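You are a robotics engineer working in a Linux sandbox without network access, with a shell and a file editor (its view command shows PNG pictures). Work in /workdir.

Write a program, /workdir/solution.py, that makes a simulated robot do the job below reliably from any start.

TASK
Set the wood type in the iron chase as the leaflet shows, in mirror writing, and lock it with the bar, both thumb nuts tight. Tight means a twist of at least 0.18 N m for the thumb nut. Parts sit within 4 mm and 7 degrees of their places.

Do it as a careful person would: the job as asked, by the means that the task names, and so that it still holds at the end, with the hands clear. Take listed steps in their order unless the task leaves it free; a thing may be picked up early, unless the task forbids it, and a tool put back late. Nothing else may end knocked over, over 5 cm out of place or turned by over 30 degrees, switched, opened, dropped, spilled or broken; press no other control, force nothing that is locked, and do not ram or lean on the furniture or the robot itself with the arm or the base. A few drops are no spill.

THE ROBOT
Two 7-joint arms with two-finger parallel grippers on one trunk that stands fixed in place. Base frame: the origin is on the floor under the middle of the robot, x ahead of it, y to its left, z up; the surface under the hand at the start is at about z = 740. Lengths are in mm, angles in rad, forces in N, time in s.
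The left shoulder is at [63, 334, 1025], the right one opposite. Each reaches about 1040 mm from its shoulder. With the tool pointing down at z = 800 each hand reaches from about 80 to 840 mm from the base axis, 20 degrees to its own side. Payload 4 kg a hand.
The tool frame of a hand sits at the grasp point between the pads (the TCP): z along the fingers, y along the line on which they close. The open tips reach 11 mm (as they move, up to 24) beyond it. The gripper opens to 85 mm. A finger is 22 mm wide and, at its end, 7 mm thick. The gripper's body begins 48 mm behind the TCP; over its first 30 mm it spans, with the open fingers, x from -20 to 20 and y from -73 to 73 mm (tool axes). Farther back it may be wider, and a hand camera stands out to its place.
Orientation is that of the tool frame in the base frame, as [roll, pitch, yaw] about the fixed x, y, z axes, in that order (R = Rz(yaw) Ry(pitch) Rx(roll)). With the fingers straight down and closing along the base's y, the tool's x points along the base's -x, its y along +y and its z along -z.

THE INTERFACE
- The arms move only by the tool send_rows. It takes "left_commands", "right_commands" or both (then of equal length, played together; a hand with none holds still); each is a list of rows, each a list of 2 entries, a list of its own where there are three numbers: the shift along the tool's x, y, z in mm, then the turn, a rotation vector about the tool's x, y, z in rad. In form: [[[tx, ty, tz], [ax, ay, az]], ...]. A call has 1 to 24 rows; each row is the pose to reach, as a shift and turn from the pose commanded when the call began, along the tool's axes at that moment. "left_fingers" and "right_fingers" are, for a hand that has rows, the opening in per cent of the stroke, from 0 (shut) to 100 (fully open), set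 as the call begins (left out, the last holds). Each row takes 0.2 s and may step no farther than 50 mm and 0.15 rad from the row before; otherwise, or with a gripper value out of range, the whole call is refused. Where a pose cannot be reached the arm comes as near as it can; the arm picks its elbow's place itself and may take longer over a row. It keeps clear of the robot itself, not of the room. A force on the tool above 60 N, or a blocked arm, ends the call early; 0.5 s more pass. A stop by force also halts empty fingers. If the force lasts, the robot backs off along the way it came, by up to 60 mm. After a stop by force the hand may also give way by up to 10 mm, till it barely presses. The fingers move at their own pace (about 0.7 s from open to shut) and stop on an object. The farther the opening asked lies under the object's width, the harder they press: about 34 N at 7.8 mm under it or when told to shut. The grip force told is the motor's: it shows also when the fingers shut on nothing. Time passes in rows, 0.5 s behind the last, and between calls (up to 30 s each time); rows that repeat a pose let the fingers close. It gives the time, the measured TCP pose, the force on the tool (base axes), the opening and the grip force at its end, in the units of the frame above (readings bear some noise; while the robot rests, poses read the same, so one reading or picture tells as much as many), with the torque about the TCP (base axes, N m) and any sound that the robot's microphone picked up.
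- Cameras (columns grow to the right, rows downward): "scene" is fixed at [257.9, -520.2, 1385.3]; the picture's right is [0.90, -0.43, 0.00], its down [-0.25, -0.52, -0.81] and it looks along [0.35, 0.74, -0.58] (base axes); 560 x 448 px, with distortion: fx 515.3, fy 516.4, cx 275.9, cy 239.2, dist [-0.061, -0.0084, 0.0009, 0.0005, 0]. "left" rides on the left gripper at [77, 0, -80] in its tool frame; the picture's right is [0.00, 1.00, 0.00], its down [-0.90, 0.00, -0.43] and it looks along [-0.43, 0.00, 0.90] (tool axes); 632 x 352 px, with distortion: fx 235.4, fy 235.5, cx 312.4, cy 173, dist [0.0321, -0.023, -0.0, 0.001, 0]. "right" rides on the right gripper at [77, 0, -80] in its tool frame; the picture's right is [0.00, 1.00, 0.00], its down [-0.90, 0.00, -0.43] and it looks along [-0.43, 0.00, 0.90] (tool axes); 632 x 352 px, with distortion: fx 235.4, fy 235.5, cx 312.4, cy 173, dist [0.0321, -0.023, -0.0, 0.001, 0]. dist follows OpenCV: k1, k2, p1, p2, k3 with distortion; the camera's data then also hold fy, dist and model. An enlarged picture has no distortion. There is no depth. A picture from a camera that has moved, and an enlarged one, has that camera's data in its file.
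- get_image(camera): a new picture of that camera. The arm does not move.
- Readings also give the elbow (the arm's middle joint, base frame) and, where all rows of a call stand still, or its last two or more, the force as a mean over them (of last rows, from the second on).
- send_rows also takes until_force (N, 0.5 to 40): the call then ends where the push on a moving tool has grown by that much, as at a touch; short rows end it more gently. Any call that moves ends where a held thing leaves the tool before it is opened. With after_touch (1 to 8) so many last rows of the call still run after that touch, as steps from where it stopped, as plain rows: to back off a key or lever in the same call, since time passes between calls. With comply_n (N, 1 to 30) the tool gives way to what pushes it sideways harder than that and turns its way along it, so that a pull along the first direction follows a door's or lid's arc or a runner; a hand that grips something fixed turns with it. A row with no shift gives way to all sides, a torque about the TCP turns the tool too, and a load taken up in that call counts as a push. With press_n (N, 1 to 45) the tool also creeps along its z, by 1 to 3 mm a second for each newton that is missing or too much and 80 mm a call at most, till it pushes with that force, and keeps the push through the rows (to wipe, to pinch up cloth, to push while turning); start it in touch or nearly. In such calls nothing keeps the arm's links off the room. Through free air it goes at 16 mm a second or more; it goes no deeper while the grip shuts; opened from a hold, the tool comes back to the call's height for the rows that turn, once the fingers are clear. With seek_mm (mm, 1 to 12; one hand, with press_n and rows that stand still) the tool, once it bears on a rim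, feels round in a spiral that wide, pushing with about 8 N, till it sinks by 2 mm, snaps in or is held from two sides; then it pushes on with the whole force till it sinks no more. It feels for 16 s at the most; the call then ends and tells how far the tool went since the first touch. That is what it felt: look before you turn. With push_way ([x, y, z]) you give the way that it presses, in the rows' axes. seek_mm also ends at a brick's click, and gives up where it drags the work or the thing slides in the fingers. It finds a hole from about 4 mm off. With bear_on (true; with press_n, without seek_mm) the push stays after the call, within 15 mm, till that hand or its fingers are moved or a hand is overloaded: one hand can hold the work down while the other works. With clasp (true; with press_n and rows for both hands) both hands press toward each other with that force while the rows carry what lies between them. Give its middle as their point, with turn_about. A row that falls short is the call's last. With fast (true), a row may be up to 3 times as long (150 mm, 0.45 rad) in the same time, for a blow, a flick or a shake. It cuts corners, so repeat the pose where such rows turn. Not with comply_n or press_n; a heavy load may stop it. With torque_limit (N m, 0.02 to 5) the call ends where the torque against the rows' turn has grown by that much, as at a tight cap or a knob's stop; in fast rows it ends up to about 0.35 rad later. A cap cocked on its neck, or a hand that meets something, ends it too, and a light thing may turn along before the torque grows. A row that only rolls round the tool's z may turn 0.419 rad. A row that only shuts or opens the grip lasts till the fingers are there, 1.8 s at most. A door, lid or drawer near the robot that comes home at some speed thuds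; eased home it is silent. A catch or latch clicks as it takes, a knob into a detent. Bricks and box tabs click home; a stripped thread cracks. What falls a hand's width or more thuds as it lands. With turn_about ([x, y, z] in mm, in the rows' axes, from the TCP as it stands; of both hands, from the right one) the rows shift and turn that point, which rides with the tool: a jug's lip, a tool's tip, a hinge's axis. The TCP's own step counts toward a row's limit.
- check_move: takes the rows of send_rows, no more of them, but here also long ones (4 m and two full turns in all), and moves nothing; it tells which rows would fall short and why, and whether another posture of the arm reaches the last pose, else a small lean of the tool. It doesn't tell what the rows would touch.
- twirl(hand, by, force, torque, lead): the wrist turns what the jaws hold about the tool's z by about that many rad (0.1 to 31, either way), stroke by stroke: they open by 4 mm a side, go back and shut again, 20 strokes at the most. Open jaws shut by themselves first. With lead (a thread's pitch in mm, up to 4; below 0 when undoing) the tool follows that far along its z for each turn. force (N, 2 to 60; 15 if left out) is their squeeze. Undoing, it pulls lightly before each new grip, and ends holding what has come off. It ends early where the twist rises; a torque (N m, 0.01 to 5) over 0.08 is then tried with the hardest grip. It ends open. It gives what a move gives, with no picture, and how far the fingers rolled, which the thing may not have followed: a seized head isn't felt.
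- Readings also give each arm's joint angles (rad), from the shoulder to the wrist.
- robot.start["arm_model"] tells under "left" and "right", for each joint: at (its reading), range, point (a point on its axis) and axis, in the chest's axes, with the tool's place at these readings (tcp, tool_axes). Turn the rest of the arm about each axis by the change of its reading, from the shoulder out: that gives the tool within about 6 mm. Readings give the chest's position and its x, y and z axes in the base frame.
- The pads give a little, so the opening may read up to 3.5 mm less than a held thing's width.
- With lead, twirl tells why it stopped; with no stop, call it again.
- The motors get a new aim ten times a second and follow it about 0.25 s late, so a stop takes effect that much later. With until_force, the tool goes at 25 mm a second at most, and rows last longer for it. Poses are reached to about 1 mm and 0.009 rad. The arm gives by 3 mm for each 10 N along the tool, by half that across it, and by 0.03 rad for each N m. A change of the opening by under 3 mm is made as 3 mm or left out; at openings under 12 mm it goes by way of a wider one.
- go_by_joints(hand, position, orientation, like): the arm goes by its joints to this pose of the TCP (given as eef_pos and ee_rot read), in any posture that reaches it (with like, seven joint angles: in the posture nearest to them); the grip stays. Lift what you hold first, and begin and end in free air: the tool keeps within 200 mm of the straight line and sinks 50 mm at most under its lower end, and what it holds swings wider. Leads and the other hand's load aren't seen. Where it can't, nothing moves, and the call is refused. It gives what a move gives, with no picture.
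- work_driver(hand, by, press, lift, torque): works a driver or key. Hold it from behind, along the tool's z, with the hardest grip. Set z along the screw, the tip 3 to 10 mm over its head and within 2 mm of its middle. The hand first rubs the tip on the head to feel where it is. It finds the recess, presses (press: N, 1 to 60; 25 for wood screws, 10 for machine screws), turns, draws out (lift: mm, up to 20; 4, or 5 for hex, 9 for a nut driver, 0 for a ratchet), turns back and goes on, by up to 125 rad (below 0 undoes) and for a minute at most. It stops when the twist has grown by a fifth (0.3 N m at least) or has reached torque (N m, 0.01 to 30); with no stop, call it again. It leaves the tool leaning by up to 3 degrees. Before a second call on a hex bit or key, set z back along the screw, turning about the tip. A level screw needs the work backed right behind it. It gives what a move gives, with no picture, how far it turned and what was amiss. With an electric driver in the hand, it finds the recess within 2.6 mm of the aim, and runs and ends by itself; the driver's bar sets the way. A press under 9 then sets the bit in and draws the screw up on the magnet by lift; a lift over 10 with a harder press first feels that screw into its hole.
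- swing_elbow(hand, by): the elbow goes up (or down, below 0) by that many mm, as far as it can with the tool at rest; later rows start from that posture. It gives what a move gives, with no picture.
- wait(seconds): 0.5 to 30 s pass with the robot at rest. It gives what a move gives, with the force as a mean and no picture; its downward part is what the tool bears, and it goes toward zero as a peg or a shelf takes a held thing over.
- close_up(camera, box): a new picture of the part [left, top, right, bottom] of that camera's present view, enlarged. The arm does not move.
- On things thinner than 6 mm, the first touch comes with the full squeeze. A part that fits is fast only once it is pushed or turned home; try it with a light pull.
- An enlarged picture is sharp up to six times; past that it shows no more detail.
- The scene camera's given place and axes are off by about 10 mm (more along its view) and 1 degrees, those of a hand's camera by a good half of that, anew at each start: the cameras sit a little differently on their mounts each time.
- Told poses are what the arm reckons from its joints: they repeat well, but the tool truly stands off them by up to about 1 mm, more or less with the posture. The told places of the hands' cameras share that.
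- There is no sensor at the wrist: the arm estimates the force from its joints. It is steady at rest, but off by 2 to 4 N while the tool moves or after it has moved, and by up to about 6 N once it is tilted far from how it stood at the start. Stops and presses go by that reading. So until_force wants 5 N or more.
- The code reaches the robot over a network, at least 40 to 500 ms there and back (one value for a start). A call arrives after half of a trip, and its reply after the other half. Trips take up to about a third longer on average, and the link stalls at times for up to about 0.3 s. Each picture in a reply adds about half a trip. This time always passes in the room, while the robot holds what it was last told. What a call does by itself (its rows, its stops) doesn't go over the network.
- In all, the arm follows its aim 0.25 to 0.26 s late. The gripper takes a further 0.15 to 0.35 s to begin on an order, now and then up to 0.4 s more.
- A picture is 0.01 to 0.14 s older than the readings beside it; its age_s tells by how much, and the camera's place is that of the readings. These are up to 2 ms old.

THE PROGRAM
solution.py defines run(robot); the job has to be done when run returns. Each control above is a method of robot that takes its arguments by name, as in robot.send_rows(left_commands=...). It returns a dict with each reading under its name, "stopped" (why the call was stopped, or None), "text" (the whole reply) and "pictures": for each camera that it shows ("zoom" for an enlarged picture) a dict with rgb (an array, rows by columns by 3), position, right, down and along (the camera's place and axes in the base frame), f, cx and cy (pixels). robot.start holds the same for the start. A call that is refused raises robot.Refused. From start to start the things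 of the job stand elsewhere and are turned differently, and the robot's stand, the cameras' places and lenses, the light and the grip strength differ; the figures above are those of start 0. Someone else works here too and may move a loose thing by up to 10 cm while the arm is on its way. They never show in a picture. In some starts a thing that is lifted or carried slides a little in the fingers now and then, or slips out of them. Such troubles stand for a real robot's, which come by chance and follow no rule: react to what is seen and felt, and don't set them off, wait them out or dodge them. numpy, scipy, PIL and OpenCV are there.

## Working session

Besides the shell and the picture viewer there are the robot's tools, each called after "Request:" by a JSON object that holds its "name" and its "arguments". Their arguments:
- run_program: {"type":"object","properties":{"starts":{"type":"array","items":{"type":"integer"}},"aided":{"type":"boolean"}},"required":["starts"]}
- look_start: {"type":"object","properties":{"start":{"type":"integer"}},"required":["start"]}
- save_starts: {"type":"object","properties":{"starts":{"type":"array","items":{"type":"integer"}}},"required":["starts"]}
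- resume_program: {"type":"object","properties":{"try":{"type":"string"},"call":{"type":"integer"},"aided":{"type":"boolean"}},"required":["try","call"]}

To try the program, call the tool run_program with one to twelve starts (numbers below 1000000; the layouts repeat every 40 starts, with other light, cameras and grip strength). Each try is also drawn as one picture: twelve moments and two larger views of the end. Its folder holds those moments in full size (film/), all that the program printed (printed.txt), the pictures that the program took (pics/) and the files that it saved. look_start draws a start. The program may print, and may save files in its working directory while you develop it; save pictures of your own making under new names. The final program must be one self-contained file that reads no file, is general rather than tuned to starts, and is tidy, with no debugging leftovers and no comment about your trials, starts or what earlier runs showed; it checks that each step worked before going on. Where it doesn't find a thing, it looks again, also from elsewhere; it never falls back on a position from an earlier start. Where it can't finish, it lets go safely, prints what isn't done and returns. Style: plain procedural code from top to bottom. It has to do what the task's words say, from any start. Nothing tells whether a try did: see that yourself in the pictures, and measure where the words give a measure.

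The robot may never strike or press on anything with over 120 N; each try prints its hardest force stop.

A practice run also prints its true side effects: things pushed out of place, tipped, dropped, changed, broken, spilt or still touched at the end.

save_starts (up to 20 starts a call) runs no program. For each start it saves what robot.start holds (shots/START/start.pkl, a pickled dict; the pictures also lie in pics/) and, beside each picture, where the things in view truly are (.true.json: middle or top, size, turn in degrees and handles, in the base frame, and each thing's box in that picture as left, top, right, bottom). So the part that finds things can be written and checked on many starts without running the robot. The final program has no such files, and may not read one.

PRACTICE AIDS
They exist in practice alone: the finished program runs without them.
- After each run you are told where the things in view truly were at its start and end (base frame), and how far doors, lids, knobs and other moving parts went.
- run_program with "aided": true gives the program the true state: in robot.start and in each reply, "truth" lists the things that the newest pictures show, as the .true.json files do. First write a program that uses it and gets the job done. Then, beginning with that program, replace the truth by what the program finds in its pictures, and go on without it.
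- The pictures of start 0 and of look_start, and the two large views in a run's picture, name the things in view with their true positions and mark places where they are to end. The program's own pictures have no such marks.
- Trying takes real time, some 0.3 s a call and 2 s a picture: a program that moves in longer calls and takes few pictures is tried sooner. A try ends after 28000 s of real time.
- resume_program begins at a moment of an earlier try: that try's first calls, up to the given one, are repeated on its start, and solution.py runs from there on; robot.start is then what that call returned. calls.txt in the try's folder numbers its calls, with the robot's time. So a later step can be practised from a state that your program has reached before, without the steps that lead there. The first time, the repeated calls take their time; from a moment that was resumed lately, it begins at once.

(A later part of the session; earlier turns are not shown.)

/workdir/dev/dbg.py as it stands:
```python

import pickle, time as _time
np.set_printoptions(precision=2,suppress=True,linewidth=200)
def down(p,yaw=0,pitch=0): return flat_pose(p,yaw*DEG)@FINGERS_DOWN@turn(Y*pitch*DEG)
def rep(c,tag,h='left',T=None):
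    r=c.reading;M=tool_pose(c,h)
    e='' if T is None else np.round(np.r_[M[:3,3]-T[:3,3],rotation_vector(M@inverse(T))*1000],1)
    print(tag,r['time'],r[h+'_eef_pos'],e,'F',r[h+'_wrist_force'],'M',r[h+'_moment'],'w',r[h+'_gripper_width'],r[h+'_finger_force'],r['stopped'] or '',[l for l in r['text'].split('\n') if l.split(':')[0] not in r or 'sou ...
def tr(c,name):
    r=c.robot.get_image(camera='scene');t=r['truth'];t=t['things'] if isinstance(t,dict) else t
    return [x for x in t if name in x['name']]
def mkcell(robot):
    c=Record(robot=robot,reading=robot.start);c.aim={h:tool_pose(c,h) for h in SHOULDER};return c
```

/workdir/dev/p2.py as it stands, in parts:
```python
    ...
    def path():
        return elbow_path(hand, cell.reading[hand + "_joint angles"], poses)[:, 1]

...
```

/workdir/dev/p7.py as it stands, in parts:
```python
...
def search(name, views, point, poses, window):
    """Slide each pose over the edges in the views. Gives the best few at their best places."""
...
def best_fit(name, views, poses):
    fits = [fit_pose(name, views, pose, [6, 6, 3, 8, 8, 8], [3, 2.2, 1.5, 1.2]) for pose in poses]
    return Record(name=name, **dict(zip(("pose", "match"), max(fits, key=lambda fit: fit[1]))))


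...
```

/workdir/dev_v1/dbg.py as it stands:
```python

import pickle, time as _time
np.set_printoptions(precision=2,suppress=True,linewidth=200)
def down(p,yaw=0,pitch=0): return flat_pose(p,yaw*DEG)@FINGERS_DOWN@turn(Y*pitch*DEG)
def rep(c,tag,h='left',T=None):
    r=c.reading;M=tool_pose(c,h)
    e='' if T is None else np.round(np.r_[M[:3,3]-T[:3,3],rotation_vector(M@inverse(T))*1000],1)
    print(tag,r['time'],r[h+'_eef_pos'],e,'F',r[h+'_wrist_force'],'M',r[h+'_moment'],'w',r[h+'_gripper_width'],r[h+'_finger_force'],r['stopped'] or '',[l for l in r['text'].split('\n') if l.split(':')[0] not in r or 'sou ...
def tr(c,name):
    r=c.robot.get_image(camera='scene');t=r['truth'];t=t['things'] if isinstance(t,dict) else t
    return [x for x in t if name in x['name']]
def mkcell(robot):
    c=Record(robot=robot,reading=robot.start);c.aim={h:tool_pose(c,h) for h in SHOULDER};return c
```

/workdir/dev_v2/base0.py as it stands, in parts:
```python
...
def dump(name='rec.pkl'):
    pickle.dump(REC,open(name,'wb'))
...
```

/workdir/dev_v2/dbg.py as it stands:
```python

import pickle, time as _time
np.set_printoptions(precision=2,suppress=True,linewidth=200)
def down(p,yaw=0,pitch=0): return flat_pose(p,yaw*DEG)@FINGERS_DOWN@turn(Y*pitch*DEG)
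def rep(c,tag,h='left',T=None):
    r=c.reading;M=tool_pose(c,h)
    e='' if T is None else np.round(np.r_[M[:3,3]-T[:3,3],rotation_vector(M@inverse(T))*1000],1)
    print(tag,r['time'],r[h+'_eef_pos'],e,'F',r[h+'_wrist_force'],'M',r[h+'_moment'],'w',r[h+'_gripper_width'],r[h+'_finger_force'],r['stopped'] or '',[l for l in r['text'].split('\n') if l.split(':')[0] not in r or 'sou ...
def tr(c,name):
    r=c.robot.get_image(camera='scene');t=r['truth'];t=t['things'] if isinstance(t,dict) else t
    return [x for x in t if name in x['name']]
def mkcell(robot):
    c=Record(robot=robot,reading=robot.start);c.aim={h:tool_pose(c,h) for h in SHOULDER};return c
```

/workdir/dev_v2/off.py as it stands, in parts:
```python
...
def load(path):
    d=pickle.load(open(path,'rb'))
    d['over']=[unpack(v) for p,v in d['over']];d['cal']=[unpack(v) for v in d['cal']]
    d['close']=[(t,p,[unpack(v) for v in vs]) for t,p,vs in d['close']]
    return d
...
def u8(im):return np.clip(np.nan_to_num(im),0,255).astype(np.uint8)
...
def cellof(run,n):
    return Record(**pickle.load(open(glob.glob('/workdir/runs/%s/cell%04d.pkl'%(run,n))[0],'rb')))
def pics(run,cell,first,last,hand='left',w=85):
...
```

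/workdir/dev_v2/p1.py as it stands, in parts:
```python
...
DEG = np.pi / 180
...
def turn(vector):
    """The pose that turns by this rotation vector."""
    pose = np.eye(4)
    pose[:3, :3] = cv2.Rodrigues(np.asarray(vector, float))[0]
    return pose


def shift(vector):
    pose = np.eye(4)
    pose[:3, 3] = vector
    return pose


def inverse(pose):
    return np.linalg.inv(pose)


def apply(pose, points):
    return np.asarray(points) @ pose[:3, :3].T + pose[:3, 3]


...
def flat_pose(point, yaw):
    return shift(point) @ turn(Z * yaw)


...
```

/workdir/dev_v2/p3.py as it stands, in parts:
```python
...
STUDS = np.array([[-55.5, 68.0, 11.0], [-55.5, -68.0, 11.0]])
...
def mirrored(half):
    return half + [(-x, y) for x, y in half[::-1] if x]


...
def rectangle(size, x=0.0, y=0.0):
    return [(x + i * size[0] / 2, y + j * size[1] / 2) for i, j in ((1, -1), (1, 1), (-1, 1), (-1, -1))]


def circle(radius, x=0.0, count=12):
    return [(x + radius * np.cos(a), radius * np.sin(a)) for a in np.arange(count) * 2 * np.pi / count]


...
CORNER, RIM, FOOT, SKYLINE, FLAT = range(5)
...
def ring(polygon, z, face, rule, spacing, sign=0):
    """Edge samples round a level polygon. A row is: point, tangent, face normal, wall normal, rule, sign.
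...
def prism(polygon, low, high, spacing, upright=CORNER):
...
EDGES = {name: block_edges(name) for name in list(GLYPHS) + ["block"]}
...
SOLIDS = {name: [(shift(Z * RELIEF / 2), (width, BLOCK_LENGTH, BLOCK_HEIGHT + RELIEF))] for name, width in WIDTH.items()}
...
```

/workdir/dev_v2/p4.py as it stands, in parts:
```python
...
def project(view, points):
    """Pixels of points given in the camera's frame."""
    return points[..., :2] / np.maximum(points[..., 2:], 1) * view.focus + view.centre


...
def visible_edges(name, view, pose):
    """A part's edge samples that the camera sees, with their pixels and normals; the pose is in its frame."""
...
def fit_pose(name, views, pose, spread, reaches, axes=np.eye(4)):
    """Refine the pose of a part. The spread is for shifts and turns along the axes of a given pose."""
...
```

View /tmp/o.png

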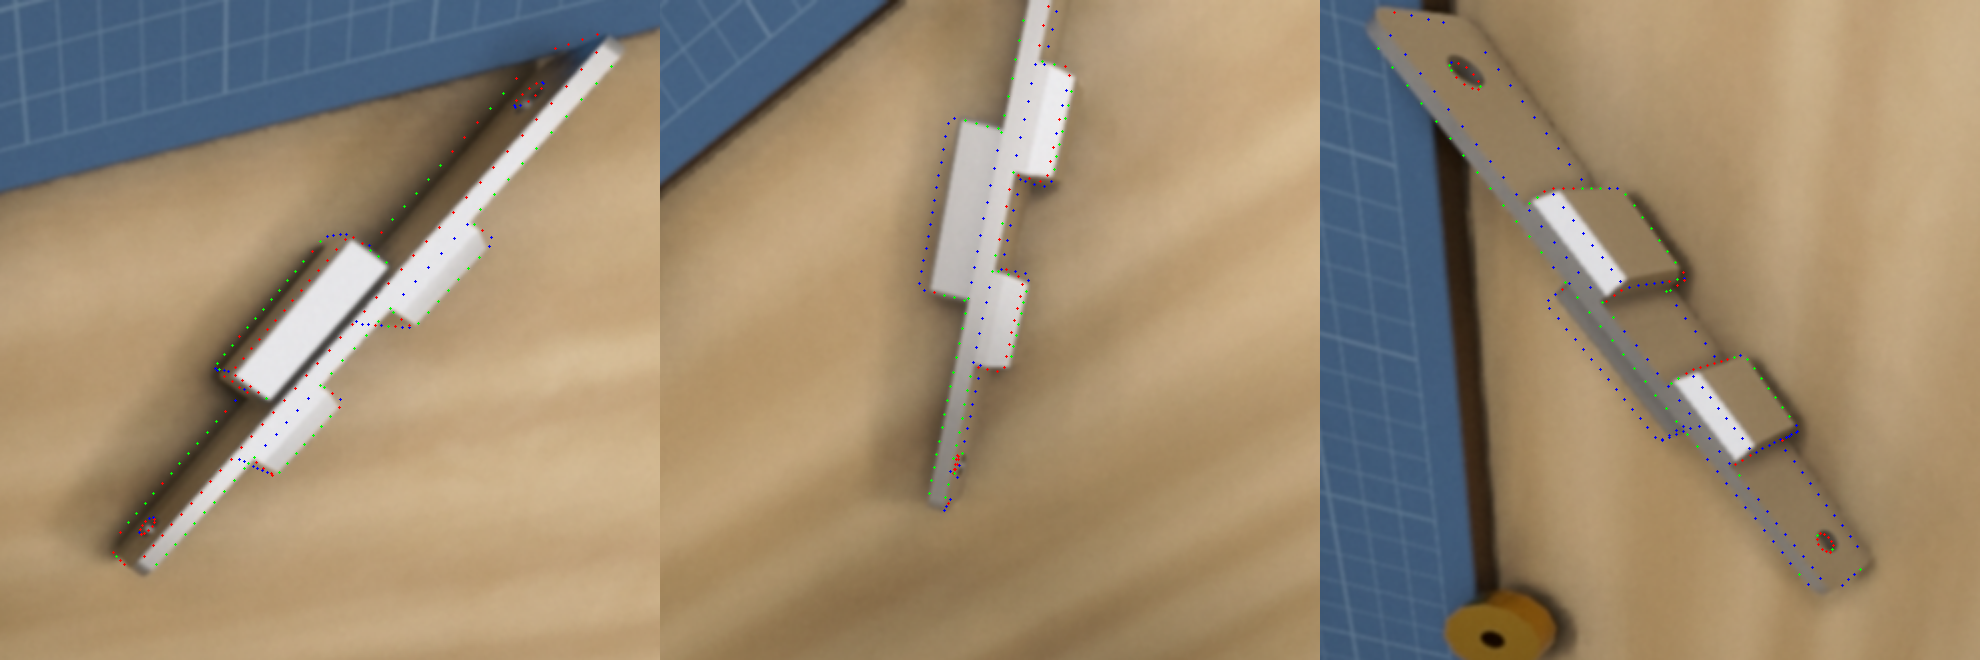

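```bash
cd /workdir && export OMP_NUM_THREADS=1 && python3 - <<'EOF'
import json,glob
f=sorted(glob.glob('/workdir/shots/*/*/*.true.json')+glob.glob('/workdir/shots/*/*.true.json'))
for g in f[:40]:
    d=json.load(open(g)); d=d if isinstance(d,list) else d.get('things',d)
    b=[t for t in d if 'bar' in t['name']]
    if b: print(g,b[0]);break
EOF
cat > /tmp/t2.py <<'EOF'
exec(open('/workdir/dev/off.py').read())
cell=cellof('030_start42',376)
vs=pics('030_start42',cell,406,412)+pics('030_start42',cell,432,438)
pose=flat_pose([454.5,58.5,757],-58*DEG)@turn(X*np.pi)
best=max([fit_pose('bar',vs,turn(Z*0)@flat_pose([454.5,58.5,757],a*DEG)@turn(X*np.pi),[6, 6, 3, 8, 8, 8], [5,3, 2.2, 1.5, 1.2]) for a in (-58,32)],key=lambda f:f[1]);print(best[1]);pose=best[0]
ims=[]
for v in vs[:3]:
    c=project(v,apply(inverse(v.camera),pose[:3,3]));x0,y0=int(np.clip(c[0]-80,0,632-160)),int(np.clip(c[1]-80,0,351-160))
    im=cv2.resize(u8(v.image)[y0:y0+160,x0:x0+160],None,fx=4,fy=4,interpolation=cv2.INTER_CUBIC)
    e,px,n=visible_edges('bar',v,inverse(v.camera)@pose)
    for p in px:cv2.circle(im,tuple(np.int32((p-[x0,y0])*4+1.5)),1,(255,0,0),-1)
    ims.append(im)
Image.fromarray(np.hstack(ims)).save('/tmp/o.png')
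EOF
python3 /tmp/t2.py
```

```text
/workdir/shots/0/pics/000_left.true.json {'name': 'locking bar', 'centre': [505.0, 73.0, 763.0], 'size': [24.0, 162.0, 28.0], 'yaw': 0.0, 'tilt': 0, 'foot_top_z': [749.0, 777.0], 'box': [79, 135, 175, 150]}
0.5147508731779115
```

View /tmp/o.png

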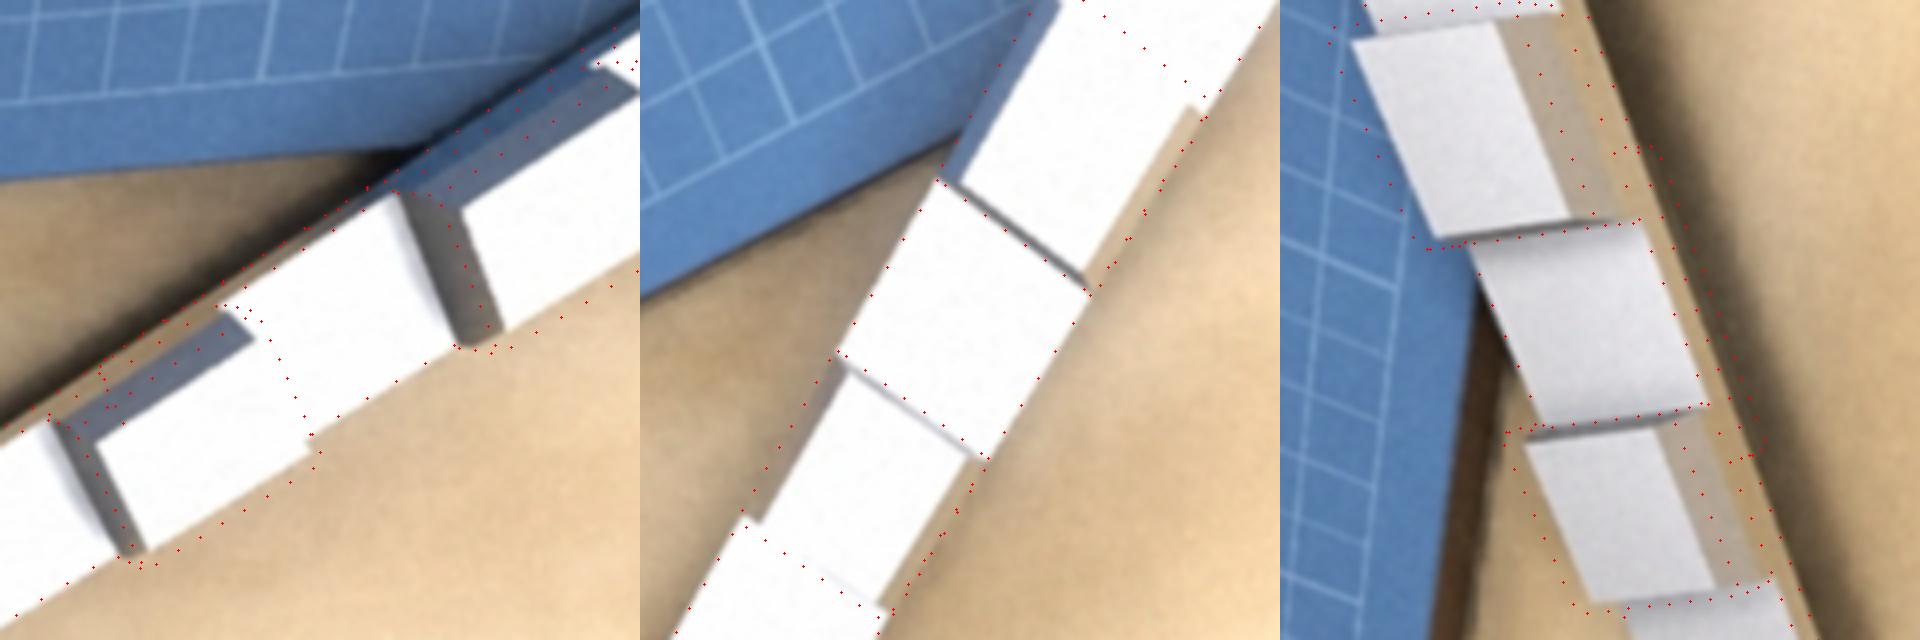

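```bash
cd /workdir && export OMP_NUM_THREADS=1 && cat > dev/fitbar.py <<'EOF'
exec(open('/workdir/dev/off.py').read())
def model(P):
    pl=np.array([162.,P['pw'],P['pt']]);top=pl[2]/2;H=np.array([P['hl'],P['hw'],P['hh']])
    plate = prism(rectangle(pl), -top, top, 4)
    plate = plate[(abs(plate[:, 0]) < pl[0] / 2 - 3) | (abs(plate[:, 1]) < pl[1] / 2 - 3)]
    plate = plate[(plate[:,2]>-top+.1)|(abs(abs(plate[:,0])-P['ty'])>P['tl']/2)]
    holes = [ring(circle(P['bore'], x)[::-1], top * side, Z * side, FLAT, 1.7) for x in STUDS[:, 1] for side in (1, -1)]
    prof=mirrored([(P['bw']/2,-top-P['td']),(P['tw']/2,-top-P['sd']),(P['tw']/2,-top)])
    tg=np.vstack([prism(prof,x-P['tl']/2,x+P['tl']/2,3) for x in (P['ty'],-P['ty'])])[:,[2,0,1,5,3,4,8,6,7,11,9,10,12,13]]
    lumps=np.vstack([prism(rectangle(H), top, top + H[2], 3),tg])
    EDGES['bar']=np.vstack([plate, lumps[abs(lumps[:, 2]) > top + 0.1]] + holes)
    SOLIDS['bar']=[(np.eye(4), pl), (shift(Z * (pl[2] + H[2]) / 2), H)]+[(shift([x,0,-top-d/2]),(P['tl'],w,d)) for x in (P['ty'],-P['ty']) for w,d in ((P['bw'],P['td']),(P['tw'],P['sd']))]
def noted(run):
    "sets of three views before each bar note"
    out=[];calls=[(int(l.split()[0]),float(l.split()[1])) for l in open('/workdir/runs/'+run+'/calls.txt') if 'close_up' in l]
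    cell=Record(**pickle.load(open(sorted(glob.glob('/workdir/runs/'+run+'/cell*.pkl'))[-1],'rb')))
    seen=[]
    for l in open('/workdir/runs/'+run+'/log.txt'):
        if "note ('bar'" in l:
            t=float(l.split()[0]);xyz=np.array([float(x) for x in l.split('[')[1].split(']')[0].split(',')]);tilt=float(l.split(']),')[1].split(',')[0])
            if any(np.linalg.norm(xyz-s[0])<3 and abs(tilt-s[1])<5 for s in seen):continue
            seen.append((xyz,tilt))
            cs=[c for c,tt in calls if tt<=t+.6][-3:]
            vs=pics(run,cell,cs[0],cs[-1])
            ps=[shift(xyz)@turn(Z*a*DEG)@turn(X*tilt*DEG) for a in range(0,360,3)]
            b=best_fit('bar',vs,search('bar',vs,xyz,ps,4));out.append([run,vs,b.pose,tilt,b.match])
    return out
if not os.path.exists('/tmp/barsets.pkl'):
    S=sum([noted(r) for r in ['030_start42']+['034_start%d'%k for k in (40,43,45,46,47,48)]],[])
    cell=cellof('034_start46',533);vs=pics('034_start46',cell,576,582)
    b=best_fit('bar',vs,[shift([417.3,-7.2,752.5])@turn(Z*-45*DEG)@turn(X*a*DEG) for a in (96,-96,112,-112)]);S.append(['46',vs,b.pose,96,b.match])
    pickle.dump(S,open('/tmp/barsets.pkl','wb'))
S=pickle.load(open('/tmp/barsets.pkl','rb'))
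S=[s for s in S if s[4]>.25]
P=dict(pw=24,pt=5,hl=42,hw=12,hh=14.5,ty=24,tl=25,bw=18,tw=24,td=8.5,sd=3.5,bore=3.2)
def score(P,update=False):
    model(P);ms=[]
    for s in S:
        p,m=fit_pose('bar',s[1],s[2],[6, 6, 3, 8, 8, 8],[3,2.2,1.5,1.2] if update else [1.5,1.2]);ms.append(m)
        if update:s[2]=p
    return np.array(ms)
if __name__=='__main__':
    print([(s[3],round(s[4],2)) for s in S]);print(score(P,True).round(2))
    for it in range(2):
        for k in ['hh','hw','hl','pt','td','bw','sd','tl','ty','tw','pw','bore']:
            ds=np.array([-1.5,-1,-.5,0,.5,1]) if it==0 else np.array([-.5,-.25,0,.25,.5])
            sc=[score({**P,k:P[k]+d}).mean() for d in ds];P[k]+=ds[np.argmax(sc)];print(k,P[k],np.round(sc,3),flush=True)
        print(score(P,True).round(2),[round(np.degrees(np.arccos(s[2][2,2]))) for s in S])
    print(P)
EOF
timeout 570 python3 dev/fitbar.py
```

```text
[(0.0, 0.67), (179.0, 0.51), (0.0, 0.69), (0.0, 0.67), (5.0, 0.63), (0.0, 0.64), (90.0, 0.39), (0.0, 0.66), (115.0, 0.39), (90.0, 0.46), (11.0, 0.4), (2.0, 0.48), (96, 0.31)]
[0.72 0.6  0.71 0.75 0.69 0.7  0.41 0.7  0.4  0.5  0.36 0.51 0.31]
hh 13.0 [0.57 0.56 0.56 0.56 0.56 0.55]
hw 11.5 [0.56 0.57 0.57 0.57 0.56 0.54]
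hl 42.0 [0.55 0.56 0.57 0.57 0.57 0.57]
pt 5.5 [0.49 0.51 0.54 0.57 0.58 0.54]
td 9.0 [0.56 0.57 0.57 0.58 0.58 0.57]
bw 18.5 [0.57 0.57 0.58 0.58 0.58 0.58]
sd 3.0 [0.58 0.59 0.6  0.58 0.57 0.56]
tl 23.5 [0.6  0.6  0.6  0.6  0.59 0.59]
ty 24.0 [0.59 0.59 0.6  0.6  0.6  0.59]
tw 24.0 [0.58 0.59 0.6  0.6  0.59 0.58]
pw 24.5 [0.4  0.45 0.53 0.6  0.62 0.56]
bore 3.2 [0.57 0.57 0.58 0.62 0.6  0.57]
[0.71 0.7  0.77 0.75 0.73 0.79 0.5  0.77 0.39 0.57 0.4  0.56 0.46] [0, 180, 0, 1, 5, 0, 89, 1, 114, 91, 9, 0, 102]
hh 13.5 [0.62 0.62 0.62 0.62 0.63]
hw 12.0 [0.63 0.63 0.63 0.63 0.63]
hl 42.0 [0.63 0.63 0.63 0.63 0.63]
pt 5.25 [0.65 0.65 0.63 0.61 0.58]
td 8.75 [0.64 0.65 0.65 0.64 0.62]
bw 18.25 [0.65 0.65 0.65 0.65 0.64]
sd 3.0 [0.64 0.65 0.65 0.65 0.64]
tl 23.25 [0.65 0.65 0.65 0.65 0.65]
ty 24.25 [0.65 0.65 0.65 0.65 0.65]
tw 24.0 [0.64 0.65 0.65 0.65 0.65]
pw 24.5 [0.61 0.64 0.65 0.63 0.59]
bore 3.45 [0.61 0.63 0.65 0.65 0.63]
[0.75 0.74 0.82 0.76 0.77 0.82 0.51 0.78 0.46 0.62 0.45 0.56 0.48] [1, 180, 0, 0, 5, 1, 90, 1, 115, 91, 11, 0, 104]
{'pw': np.float64(24.5), 'pt': np.float64(5.25), 'hl': np.float64(42.0), 'hw': np.float64(12.0), 'hh': np.float64(13.5), 'ty': np.float64(24.25), 'tl': np.float64(23.25), 'bw': np.float64(18.25), 'tw': np.float64(24.0), 'td': np.float64(8.75), 'sd': np.float64(3.0), 'bore': np.float64(3.45)}
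```

```bash
cd /workdir && grep -A6 "^4[0-9][0-9] close_up\|zzz" /dev/null; awk '$3>745 && $3<760' runs/033_start42/trace.txt | awk '{print $NF}' | tr '\n' ' '; for s in 40 43 45 46 47 48; do echo "=== $s"; awk '/EVENT/{p=1} /== /{p=0} p' runs/034_start$s/log.txt | grep -v " chase \| slide \| pick .* m0.[4-9]\| grip .* m0.[5-9]\|surveying\|sits .* m0.[4-9]\|elbow" | sed 's/stopped in row.*asked.*/S/; s/np.float64//; s/array//; s/  */ /g' | cut -c1-105 | head -$([ $s = 47 ] && echo 16 || echo 60); done
```

```text
72.0 72.0 72.0 72.0 72.0 72.0 72.0 === 40
343 EVENT test drop at [639.2, 112.6, 850.3] 
383 note ('N', ([600.2, 175.6, 760.9]), 89, 0.74) True 
383 plan N N [600.24 175.6 760.88] ('left', False, 14.2, 26.0, 0) 
431 note ('N', ([409.9, 164.1, 751.8]), 89, 0.72) True 
431 plan N N [409.95 164.06 751.76] ('left', True, 10.1, 26.0, 50) 
455 EVENT w 1 
456 EVENT w 1 
457 EVENT w 1 
463 EVENT w 1 
475 lower [ 0.49 -0.13 0.64] [0.1, 2.2, 0.2] None 
620 EVENT test drop at [604.4, 105.9, 850.3] 
666 identify 364 [818. 246. 750.] None 
676 note ('O', ([602.6, 140.9, 778.3]), 1, 0.8) True 
676 plan O O [602.62 140.91 778.29] ('left', True, 3.0, 26.0, 0) 
696 EVENT test drop at [606.7, 104.9, 850.0] 
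740 note ('O', ([607.2, 116.9, 767.7]), 2, 0.73) True 
740 plan O O [607.19 116.94 767.65] ('left', True, 4.7, 26.0, 0) 
768 lower [-0.21 -0.58 0.09] [-1.4, -0.2, 1.8] None 
870 EVENT test drop at [599.2, 117.4, 849.6] 
=== 43
270 EVENT test drop at [589.6, -9.9, 849.9] 
306 note ('H', ([527.5, -45.9, 760.3]), 1, 0.75) True 
306 plan H H [527.55 -45.93 760.31] ('left', True, 3.7, 26.0, 0) 
334 lower [ 0.57 -0.36 -0.35] [-0.3, -0.5, -1.3] None 
388 EVENT test drop at [750.1, 89.0, 849.8] 
425 note ('N', ([770.8, 93.1, 760.4]), 0, 0.85) True 
425 plan N N [770.84 93.1 760.4 ] ('left', True, 3.8, 26.0, 10) 
449 lower [ 0.84 0.27 -0.18] [-0.6, 0.2, -0.8] None 
776 EVENT test drop at [538.7, 136.3, 850.0] 
816 inspect_bar 0.63 
816 note ('bar', ([523. , 145.8, 763.7]), 5, 0.63) True 
816 plan bar bar [523.03 145.78 763.68] ('left', True, 3.5, 42.0, 0) 
847 lower [0.22 0.14 1.84] [-2.0, -0.1, 2.3] None 
876 EVENT test drop at [515.2, -71.9, 850.3] 
876 plan nut nut [404.18 71.29 748.29] ('left', True, 2.7, 25.6, 0) 
902 lower [0.2 0.12 2.74] [-0.3, -0.7, -1.1] S
907 start 0.00 25.70 [4.6, 0.3, -4.5] 
969 EVENT send_rows stopped in row 4 (left hand): the held thing left the tool; the commanded pose is now
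1008 note ('nut', ([ 504.7, -128.2, 751.6]), 3, 0.62) True 
1008 plan nut nut [ 504.71 -128.16 751.55] ('left', True, 4.2, 25.6, 0) 
1031 lower [ 0.28 -0.76 -0.2 ] [-1.3, -0.3, -1.3] None 
1036 start 4.40 25.70 [0.5, -0.6, -3.4] 
1042 lower [ 0.38 -0.46 0.1 ] [-0.1, -0.1, -2.0] None 
1048 start 4.20 25.70 [-0.5, -0.8, -3.8] 
1054 lower [ 0.28 -0.16 -0. ] [-0.2, -1.1, -0.7] None 
1060 start 4.20 25.70 [-0.1, -0.5, -3.4] 
1066 lower [ 0.18 -0.36 -0.4 ] [-0.7, -0.5, -1.8] None 
1071 start 4.20 25.70 [-0.7, -0.6, -2.5] 
1077 lower [ 0.28 -0.16 -0.6 ] [0.6, -0.2, -1.5] None 
1082 start 3.40 25.70 [-0.2, 0.0, -3.4] 
1093 EVENT send_rows None ['heard: thud'] 
1093 EVENT test drop at [524.8, -45.5, 849.9] 
1102 identify 646 [ 504.73 -127.97 759. ] None 
1143 note ('nut', ([433.2, -20.6, 750.7]), 48, 0.76) True 
1143 plan nut nut [433.19 -20.6 750.69] ('left', True, 4.4, 25.6, 30) 
1175 lower [0.32 0.41 3.43] [-0.9, 1.6, 4.3] None 
1181 start 0.00 23.50 [3.2, -2.9, -7.7] 
=== 45
7 EVENT w 1 
38 spot_chase 0.85 [632. 60. 767.] 
59 calibrated left [634.7 59.17 767. ] 89.95 6 m0.72 
82 calibrated right [635.38 60. 767. ] -90.00 6 m0.68 
96 inspect_bar 0.64 
96 note ('bar', ([496.5, 31.9, 760.9]), 0, 0.64) True 
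108 note ('A', ([756.8, 235.2, 760.5]), 1, 0.72) True 
119 note ('nut', ([408.9, 139.8, 748.3]), 0, 0.81) True 
126 note ('Y', ([ 504.3, -120.9, 760.2]), 0, 0.85) True 
133 note ('N', ([547.3, -64. , 760.3]), 1, 0.77) True 
142 note ('nut', ([433.5, 246.7, 748.2]), 1, 0.81) True 
150 note ('H', ([ 614.6, -119.7, 760. ]), 2, 0.82) True 
157 note ('O', ([ 675.5, -112.8, 760.1]), 0, 0.82) True 
164 note ('K', ([572.4, 348.7, 750.6]), 2, 0.84) True 
172 note ('T', ([372.1, 40.1, 751.1]), 0, 0.82) True 
185 note ('green leaf', ([789.2, -81.9, 751.2]), 0, 0.81) True 
198 note ('U', ([584.6, 311.5, 753.1]), 89, 0.65) True 
206 note ('red leaf', ([772.8, 118.9, 760.4]), 0, 0.64) True 
206 survey ['left', 'right'] [('bar', 0.64), ('A', 0.72), ('nut', 0.81), ('Y', 0.85), ('N', 0.77), ('nut'
531 EVENT w 1 
572 identify 352 [395. 30. 750.] ('block', 0.4937251736043079) 
579 note ('U', ([394.3, 29.2, 752.7]), 89, 0.6) True 
579 plan U U [394.31 29.19 752.72] ('left', False, 11.7, 20.5, 40) 
632 note ('U', ([395.5, 29.4, 751. ]), 0, 0.78) True 
632 plan U U [395.5 29.39 750.98] ('left', True, 3.0, 26.0, 0) 
654 lower [-0.18 -0.24 -0.17] [2.0, 0.1, -1.6] None 
771 EVENT test drop at [587.1, 91.4, 850.7] 
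806 inspect_bar 0.25 
843 inspect_bar 0.48 
843 note ('bar', ([546.1, 67.1, 773. ]), 16, 0.48) True 
843 plan bar bar [546.1 67.06 772.99] ('left', True, 3.7, 42.0, 0) 
875 lower [ 0.41 0.16 11.67] [0.1, 0.8, 0.1] S
880 lower [ 0.41 -0.04 0.97] [-0.7, 0.9, 1.1] None 
905 EVENT test drop at [702.4, 114.3, 849.2] 
905 plan nut nut [408.94 139.78 748.33] ('left', True, 2.7, 25.6, 0) 
926 lower [0.96 0.33 2.65] [2.2, 1.0, -1.1] S
932 start 0.00 23.80 [1.5, 0.7, -3.7] 
=== 46
223 EVENT test drop at [657.7, 30.9, 849.6] 
260 inspect_bar 0.27 
269 inspect_bar 0.11 
280 inspect_bar 0.10 
290 identify 209 [806. 198. 750.] None 
299 note ('nut', ([450.4, 151. , 748.4]), 1, 0.68) True 
306 note ('H', ([646.7, -69.6, 761.2]), 1, 0.66) True 
314 identify 231 [804. 164. 750.] None 
322 note ('O', ([417.7, 26. , 751.3]), 1, 0.64) True 
328 note ('red leaf', ([535.2, 366.3, 751.3]), 1, 0.82) True 
340 note ('U', ([555.1, 295.5, 755.6]), 26, 0.65) True 
340 plan H H [646.69 -69.62 761.23] ('left', True, 3.4, 26.0, 0) 
365 lower [ 0.19 0.01 -0.52] [0.1, 0.8, 2.4] None 
518 EVENT w 1 
520 EVENT w 1 
545 lower [ 0.12 -0.35 -0.19] [0.1, 1.5, 2.3] None 
724 EVENT test drop at [534.2, 13.8, 849.6] 
761 inspect_bar 0.34 
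761 note ('bar', ([796.8, 179. , 752.3]), 90, 0.34) True 
770 identify 510 [516. 0. 759.] ('green leaf', 0.5059802260676065) 
770 note ('green leaf', ([515.1, 0.1, 759.8]), 1, 0.51) True 
770 plan green leaf green leaf [515.09 0.11 759.84] ('left', True, 3.3, 26.0, 0) 
794 lower [-0.32 -0.24 -0.52] [-1.2, 1.6, 1.9] None 
=== 47
342 EVENT test drop at [575.1, 6.9, 850.0] 
380 note ('N', ([499.9, -61.6, 760.4]), 1, 0.81) True 
380 plan N N [499.87 -61.56 760.37] ('left', True, 2.8, 26.0, 0) 
405 lower [ 0.13 -0.22 -0.44] [0.4, 0.7, -0.5] None 
429 EVENT test drop at [659.5, 93.7, 850.2] 
469 note ('K', ([686.1, 127.2, 778.3]), 1, 0.79) True 
469 plan K K [686.09 127.19 778.32] ('left', True, 3.0, 26.0, 0) 
495 lower [ 0.17 -0.61 -0.5 ] [1.6, 0.7, -2.5] None 
508 EVENT w 1 
532 lower [-0.16 -0.31 -0.37] [1.6, 0.3, -0.7] None 
734 EVENT test drop at [557.0, 84.6, 849.8] 
770 inspect_bar 0.39 
770 note ('bar', ([513.6, 79.4, 761.6]), 115, 0.39) True 
770 plan bar bar [513.63 79.38 761.64] ('left', False, 26.5, 42.0, 20) 
791 grip bar [-0.59 0. 0.16] [ 0.02 -1.72 0.28] m0.44 #62
814 inspect_bar 0.46 
=== 48
838 EVENT test drop at [625.9, 37.9, 850.1] 
875 inspect_bar 0.58 
875 note ('bar', ([636.7, 287.8, 758. ]), 11, 0.58) True 
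896 note ('O', ([627.8, -49.6, 762.3]), 89, 0.58) True 
905 note ('nut', ([ 518.3, -104.7, 757.6]), 1, 0.68) True 
918 note ('nut', ([766.2, 203.3, 757.9]), 1, 0.69) True 
918 plan O O [627.82 -49.62 762.29] ('left', False, 14.9, 23.0, 0) 
972 note ('O', ([441.4, 44.6, 753.3]), 88, 0.6) True 
972 plan O O [441.42 44.61 753.26] ('left', False, 11.4, 20.5, 40) 
1033 note ('O', ([440.7, 45. , 751. ]), 1, 0.67) True 
1033 plan O O [440.65 44.96 751.02] ('left', True, 3.0, 26.0, 0) 
1056 lower [-0.3 -0.71 0.35] [-2.2, -0.7, -0.1] None 
1082 EVENT test drop at [748.6, 37.0, 850.0] 
1124 note ('U', ([790.9, 25.3, 751.7]), 1, 0.78) True 
1135 identify 624 [452. 176. 750.] ('block', 0.48204097622725156) 
1153 note ('green leaf', ([447.2, 171.6, 752.8]), 88, 0.46) True 
1153 plan U U [790.85 25.34 751.75] ('left', True, 6.2, 26.0, 20) 
1197 lower [-0.19 -0.19 -0.06] [0.3, -0.4, -0.7] None 
1217 EVENT w 1 
1218 EVENT w 1 
1223 EVENT w 1 
1263 note ('green leaf', ([440.3, 74.2, 751.3]), 1, 0.71) True 
1263 plan green leaf green leaf [440.35 74.18 751.26] ('left', True, 2.6, 26.0, 0) 
1288 lower [-0.31 0.14 0.07] [-1.3, 0.4, 1.9] None 
1298 sits T [0. 0. 0.] [0. 0. 0.] m0.00 #54
1298 sits red leaf [-0.5 0.05 -0.07] [ 0. -0.52 -0.42] m0.15 #62
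1389 EVENT test drop at [637.2, 208.7, 849.8] 
1430 inspect_bar 0.48 
1430 note ('bar', ([634.8, 250.9, 760.3]), 2, 0.48) True 
1441 note ('nut', ([ 518.3, -104.7, 757.8]), 1, 0.79) True 
1454 note ('nut', ([766. , 203.1, 757.7]), 2, 0.74) True 
1454 plan bar bar [634.76 250.94 760.27] ('left', True, 3.2, 42.0, 0) 
1477 grip bar [ 0.48 -0.12 1.38] [-0.01 1.23 0.04] m0.49 #74
1483 lower [0.14 0.03 1.99] [-1.8, -0.9, 2.0] None 
1507 EVENT test drop at [732.4, 159.4, 850.2] 
1507 plan nut nut [ 518.29 -104.72 757.85] ('left', True, 2.7, 25.6, 0) 
1534 lower [ 0.4 -0.8 6.24] [-4.1, -0.2, 5.8] None 
1539 start 0.00 23.70 [-1.9, -1.5, -8.0] 
1616 EVENT test drop at [678.3, 163.8, 850.3] 
1660 note ('nut', ([698.2, 160.3, 761.3]), 91, 0.62) True 
1660 plan nut nut [698.16 160.31 761.26] ('left', False, 22.4, 25.6, 10) 
1708 note ('nut', ([438.1, 76.6, 752.1]), 91, 0.62) True 
1708 plan nut nut [438.13 76.59 752.14] ('left', True, 9.8, 25.6, 40) 
1748 lower [-0.55 -0.09 3.32] [-2.1, 1.3, 3.7] None 
1753 start 0.10 23.70 [1.3, -0.1, 2.1] 
```

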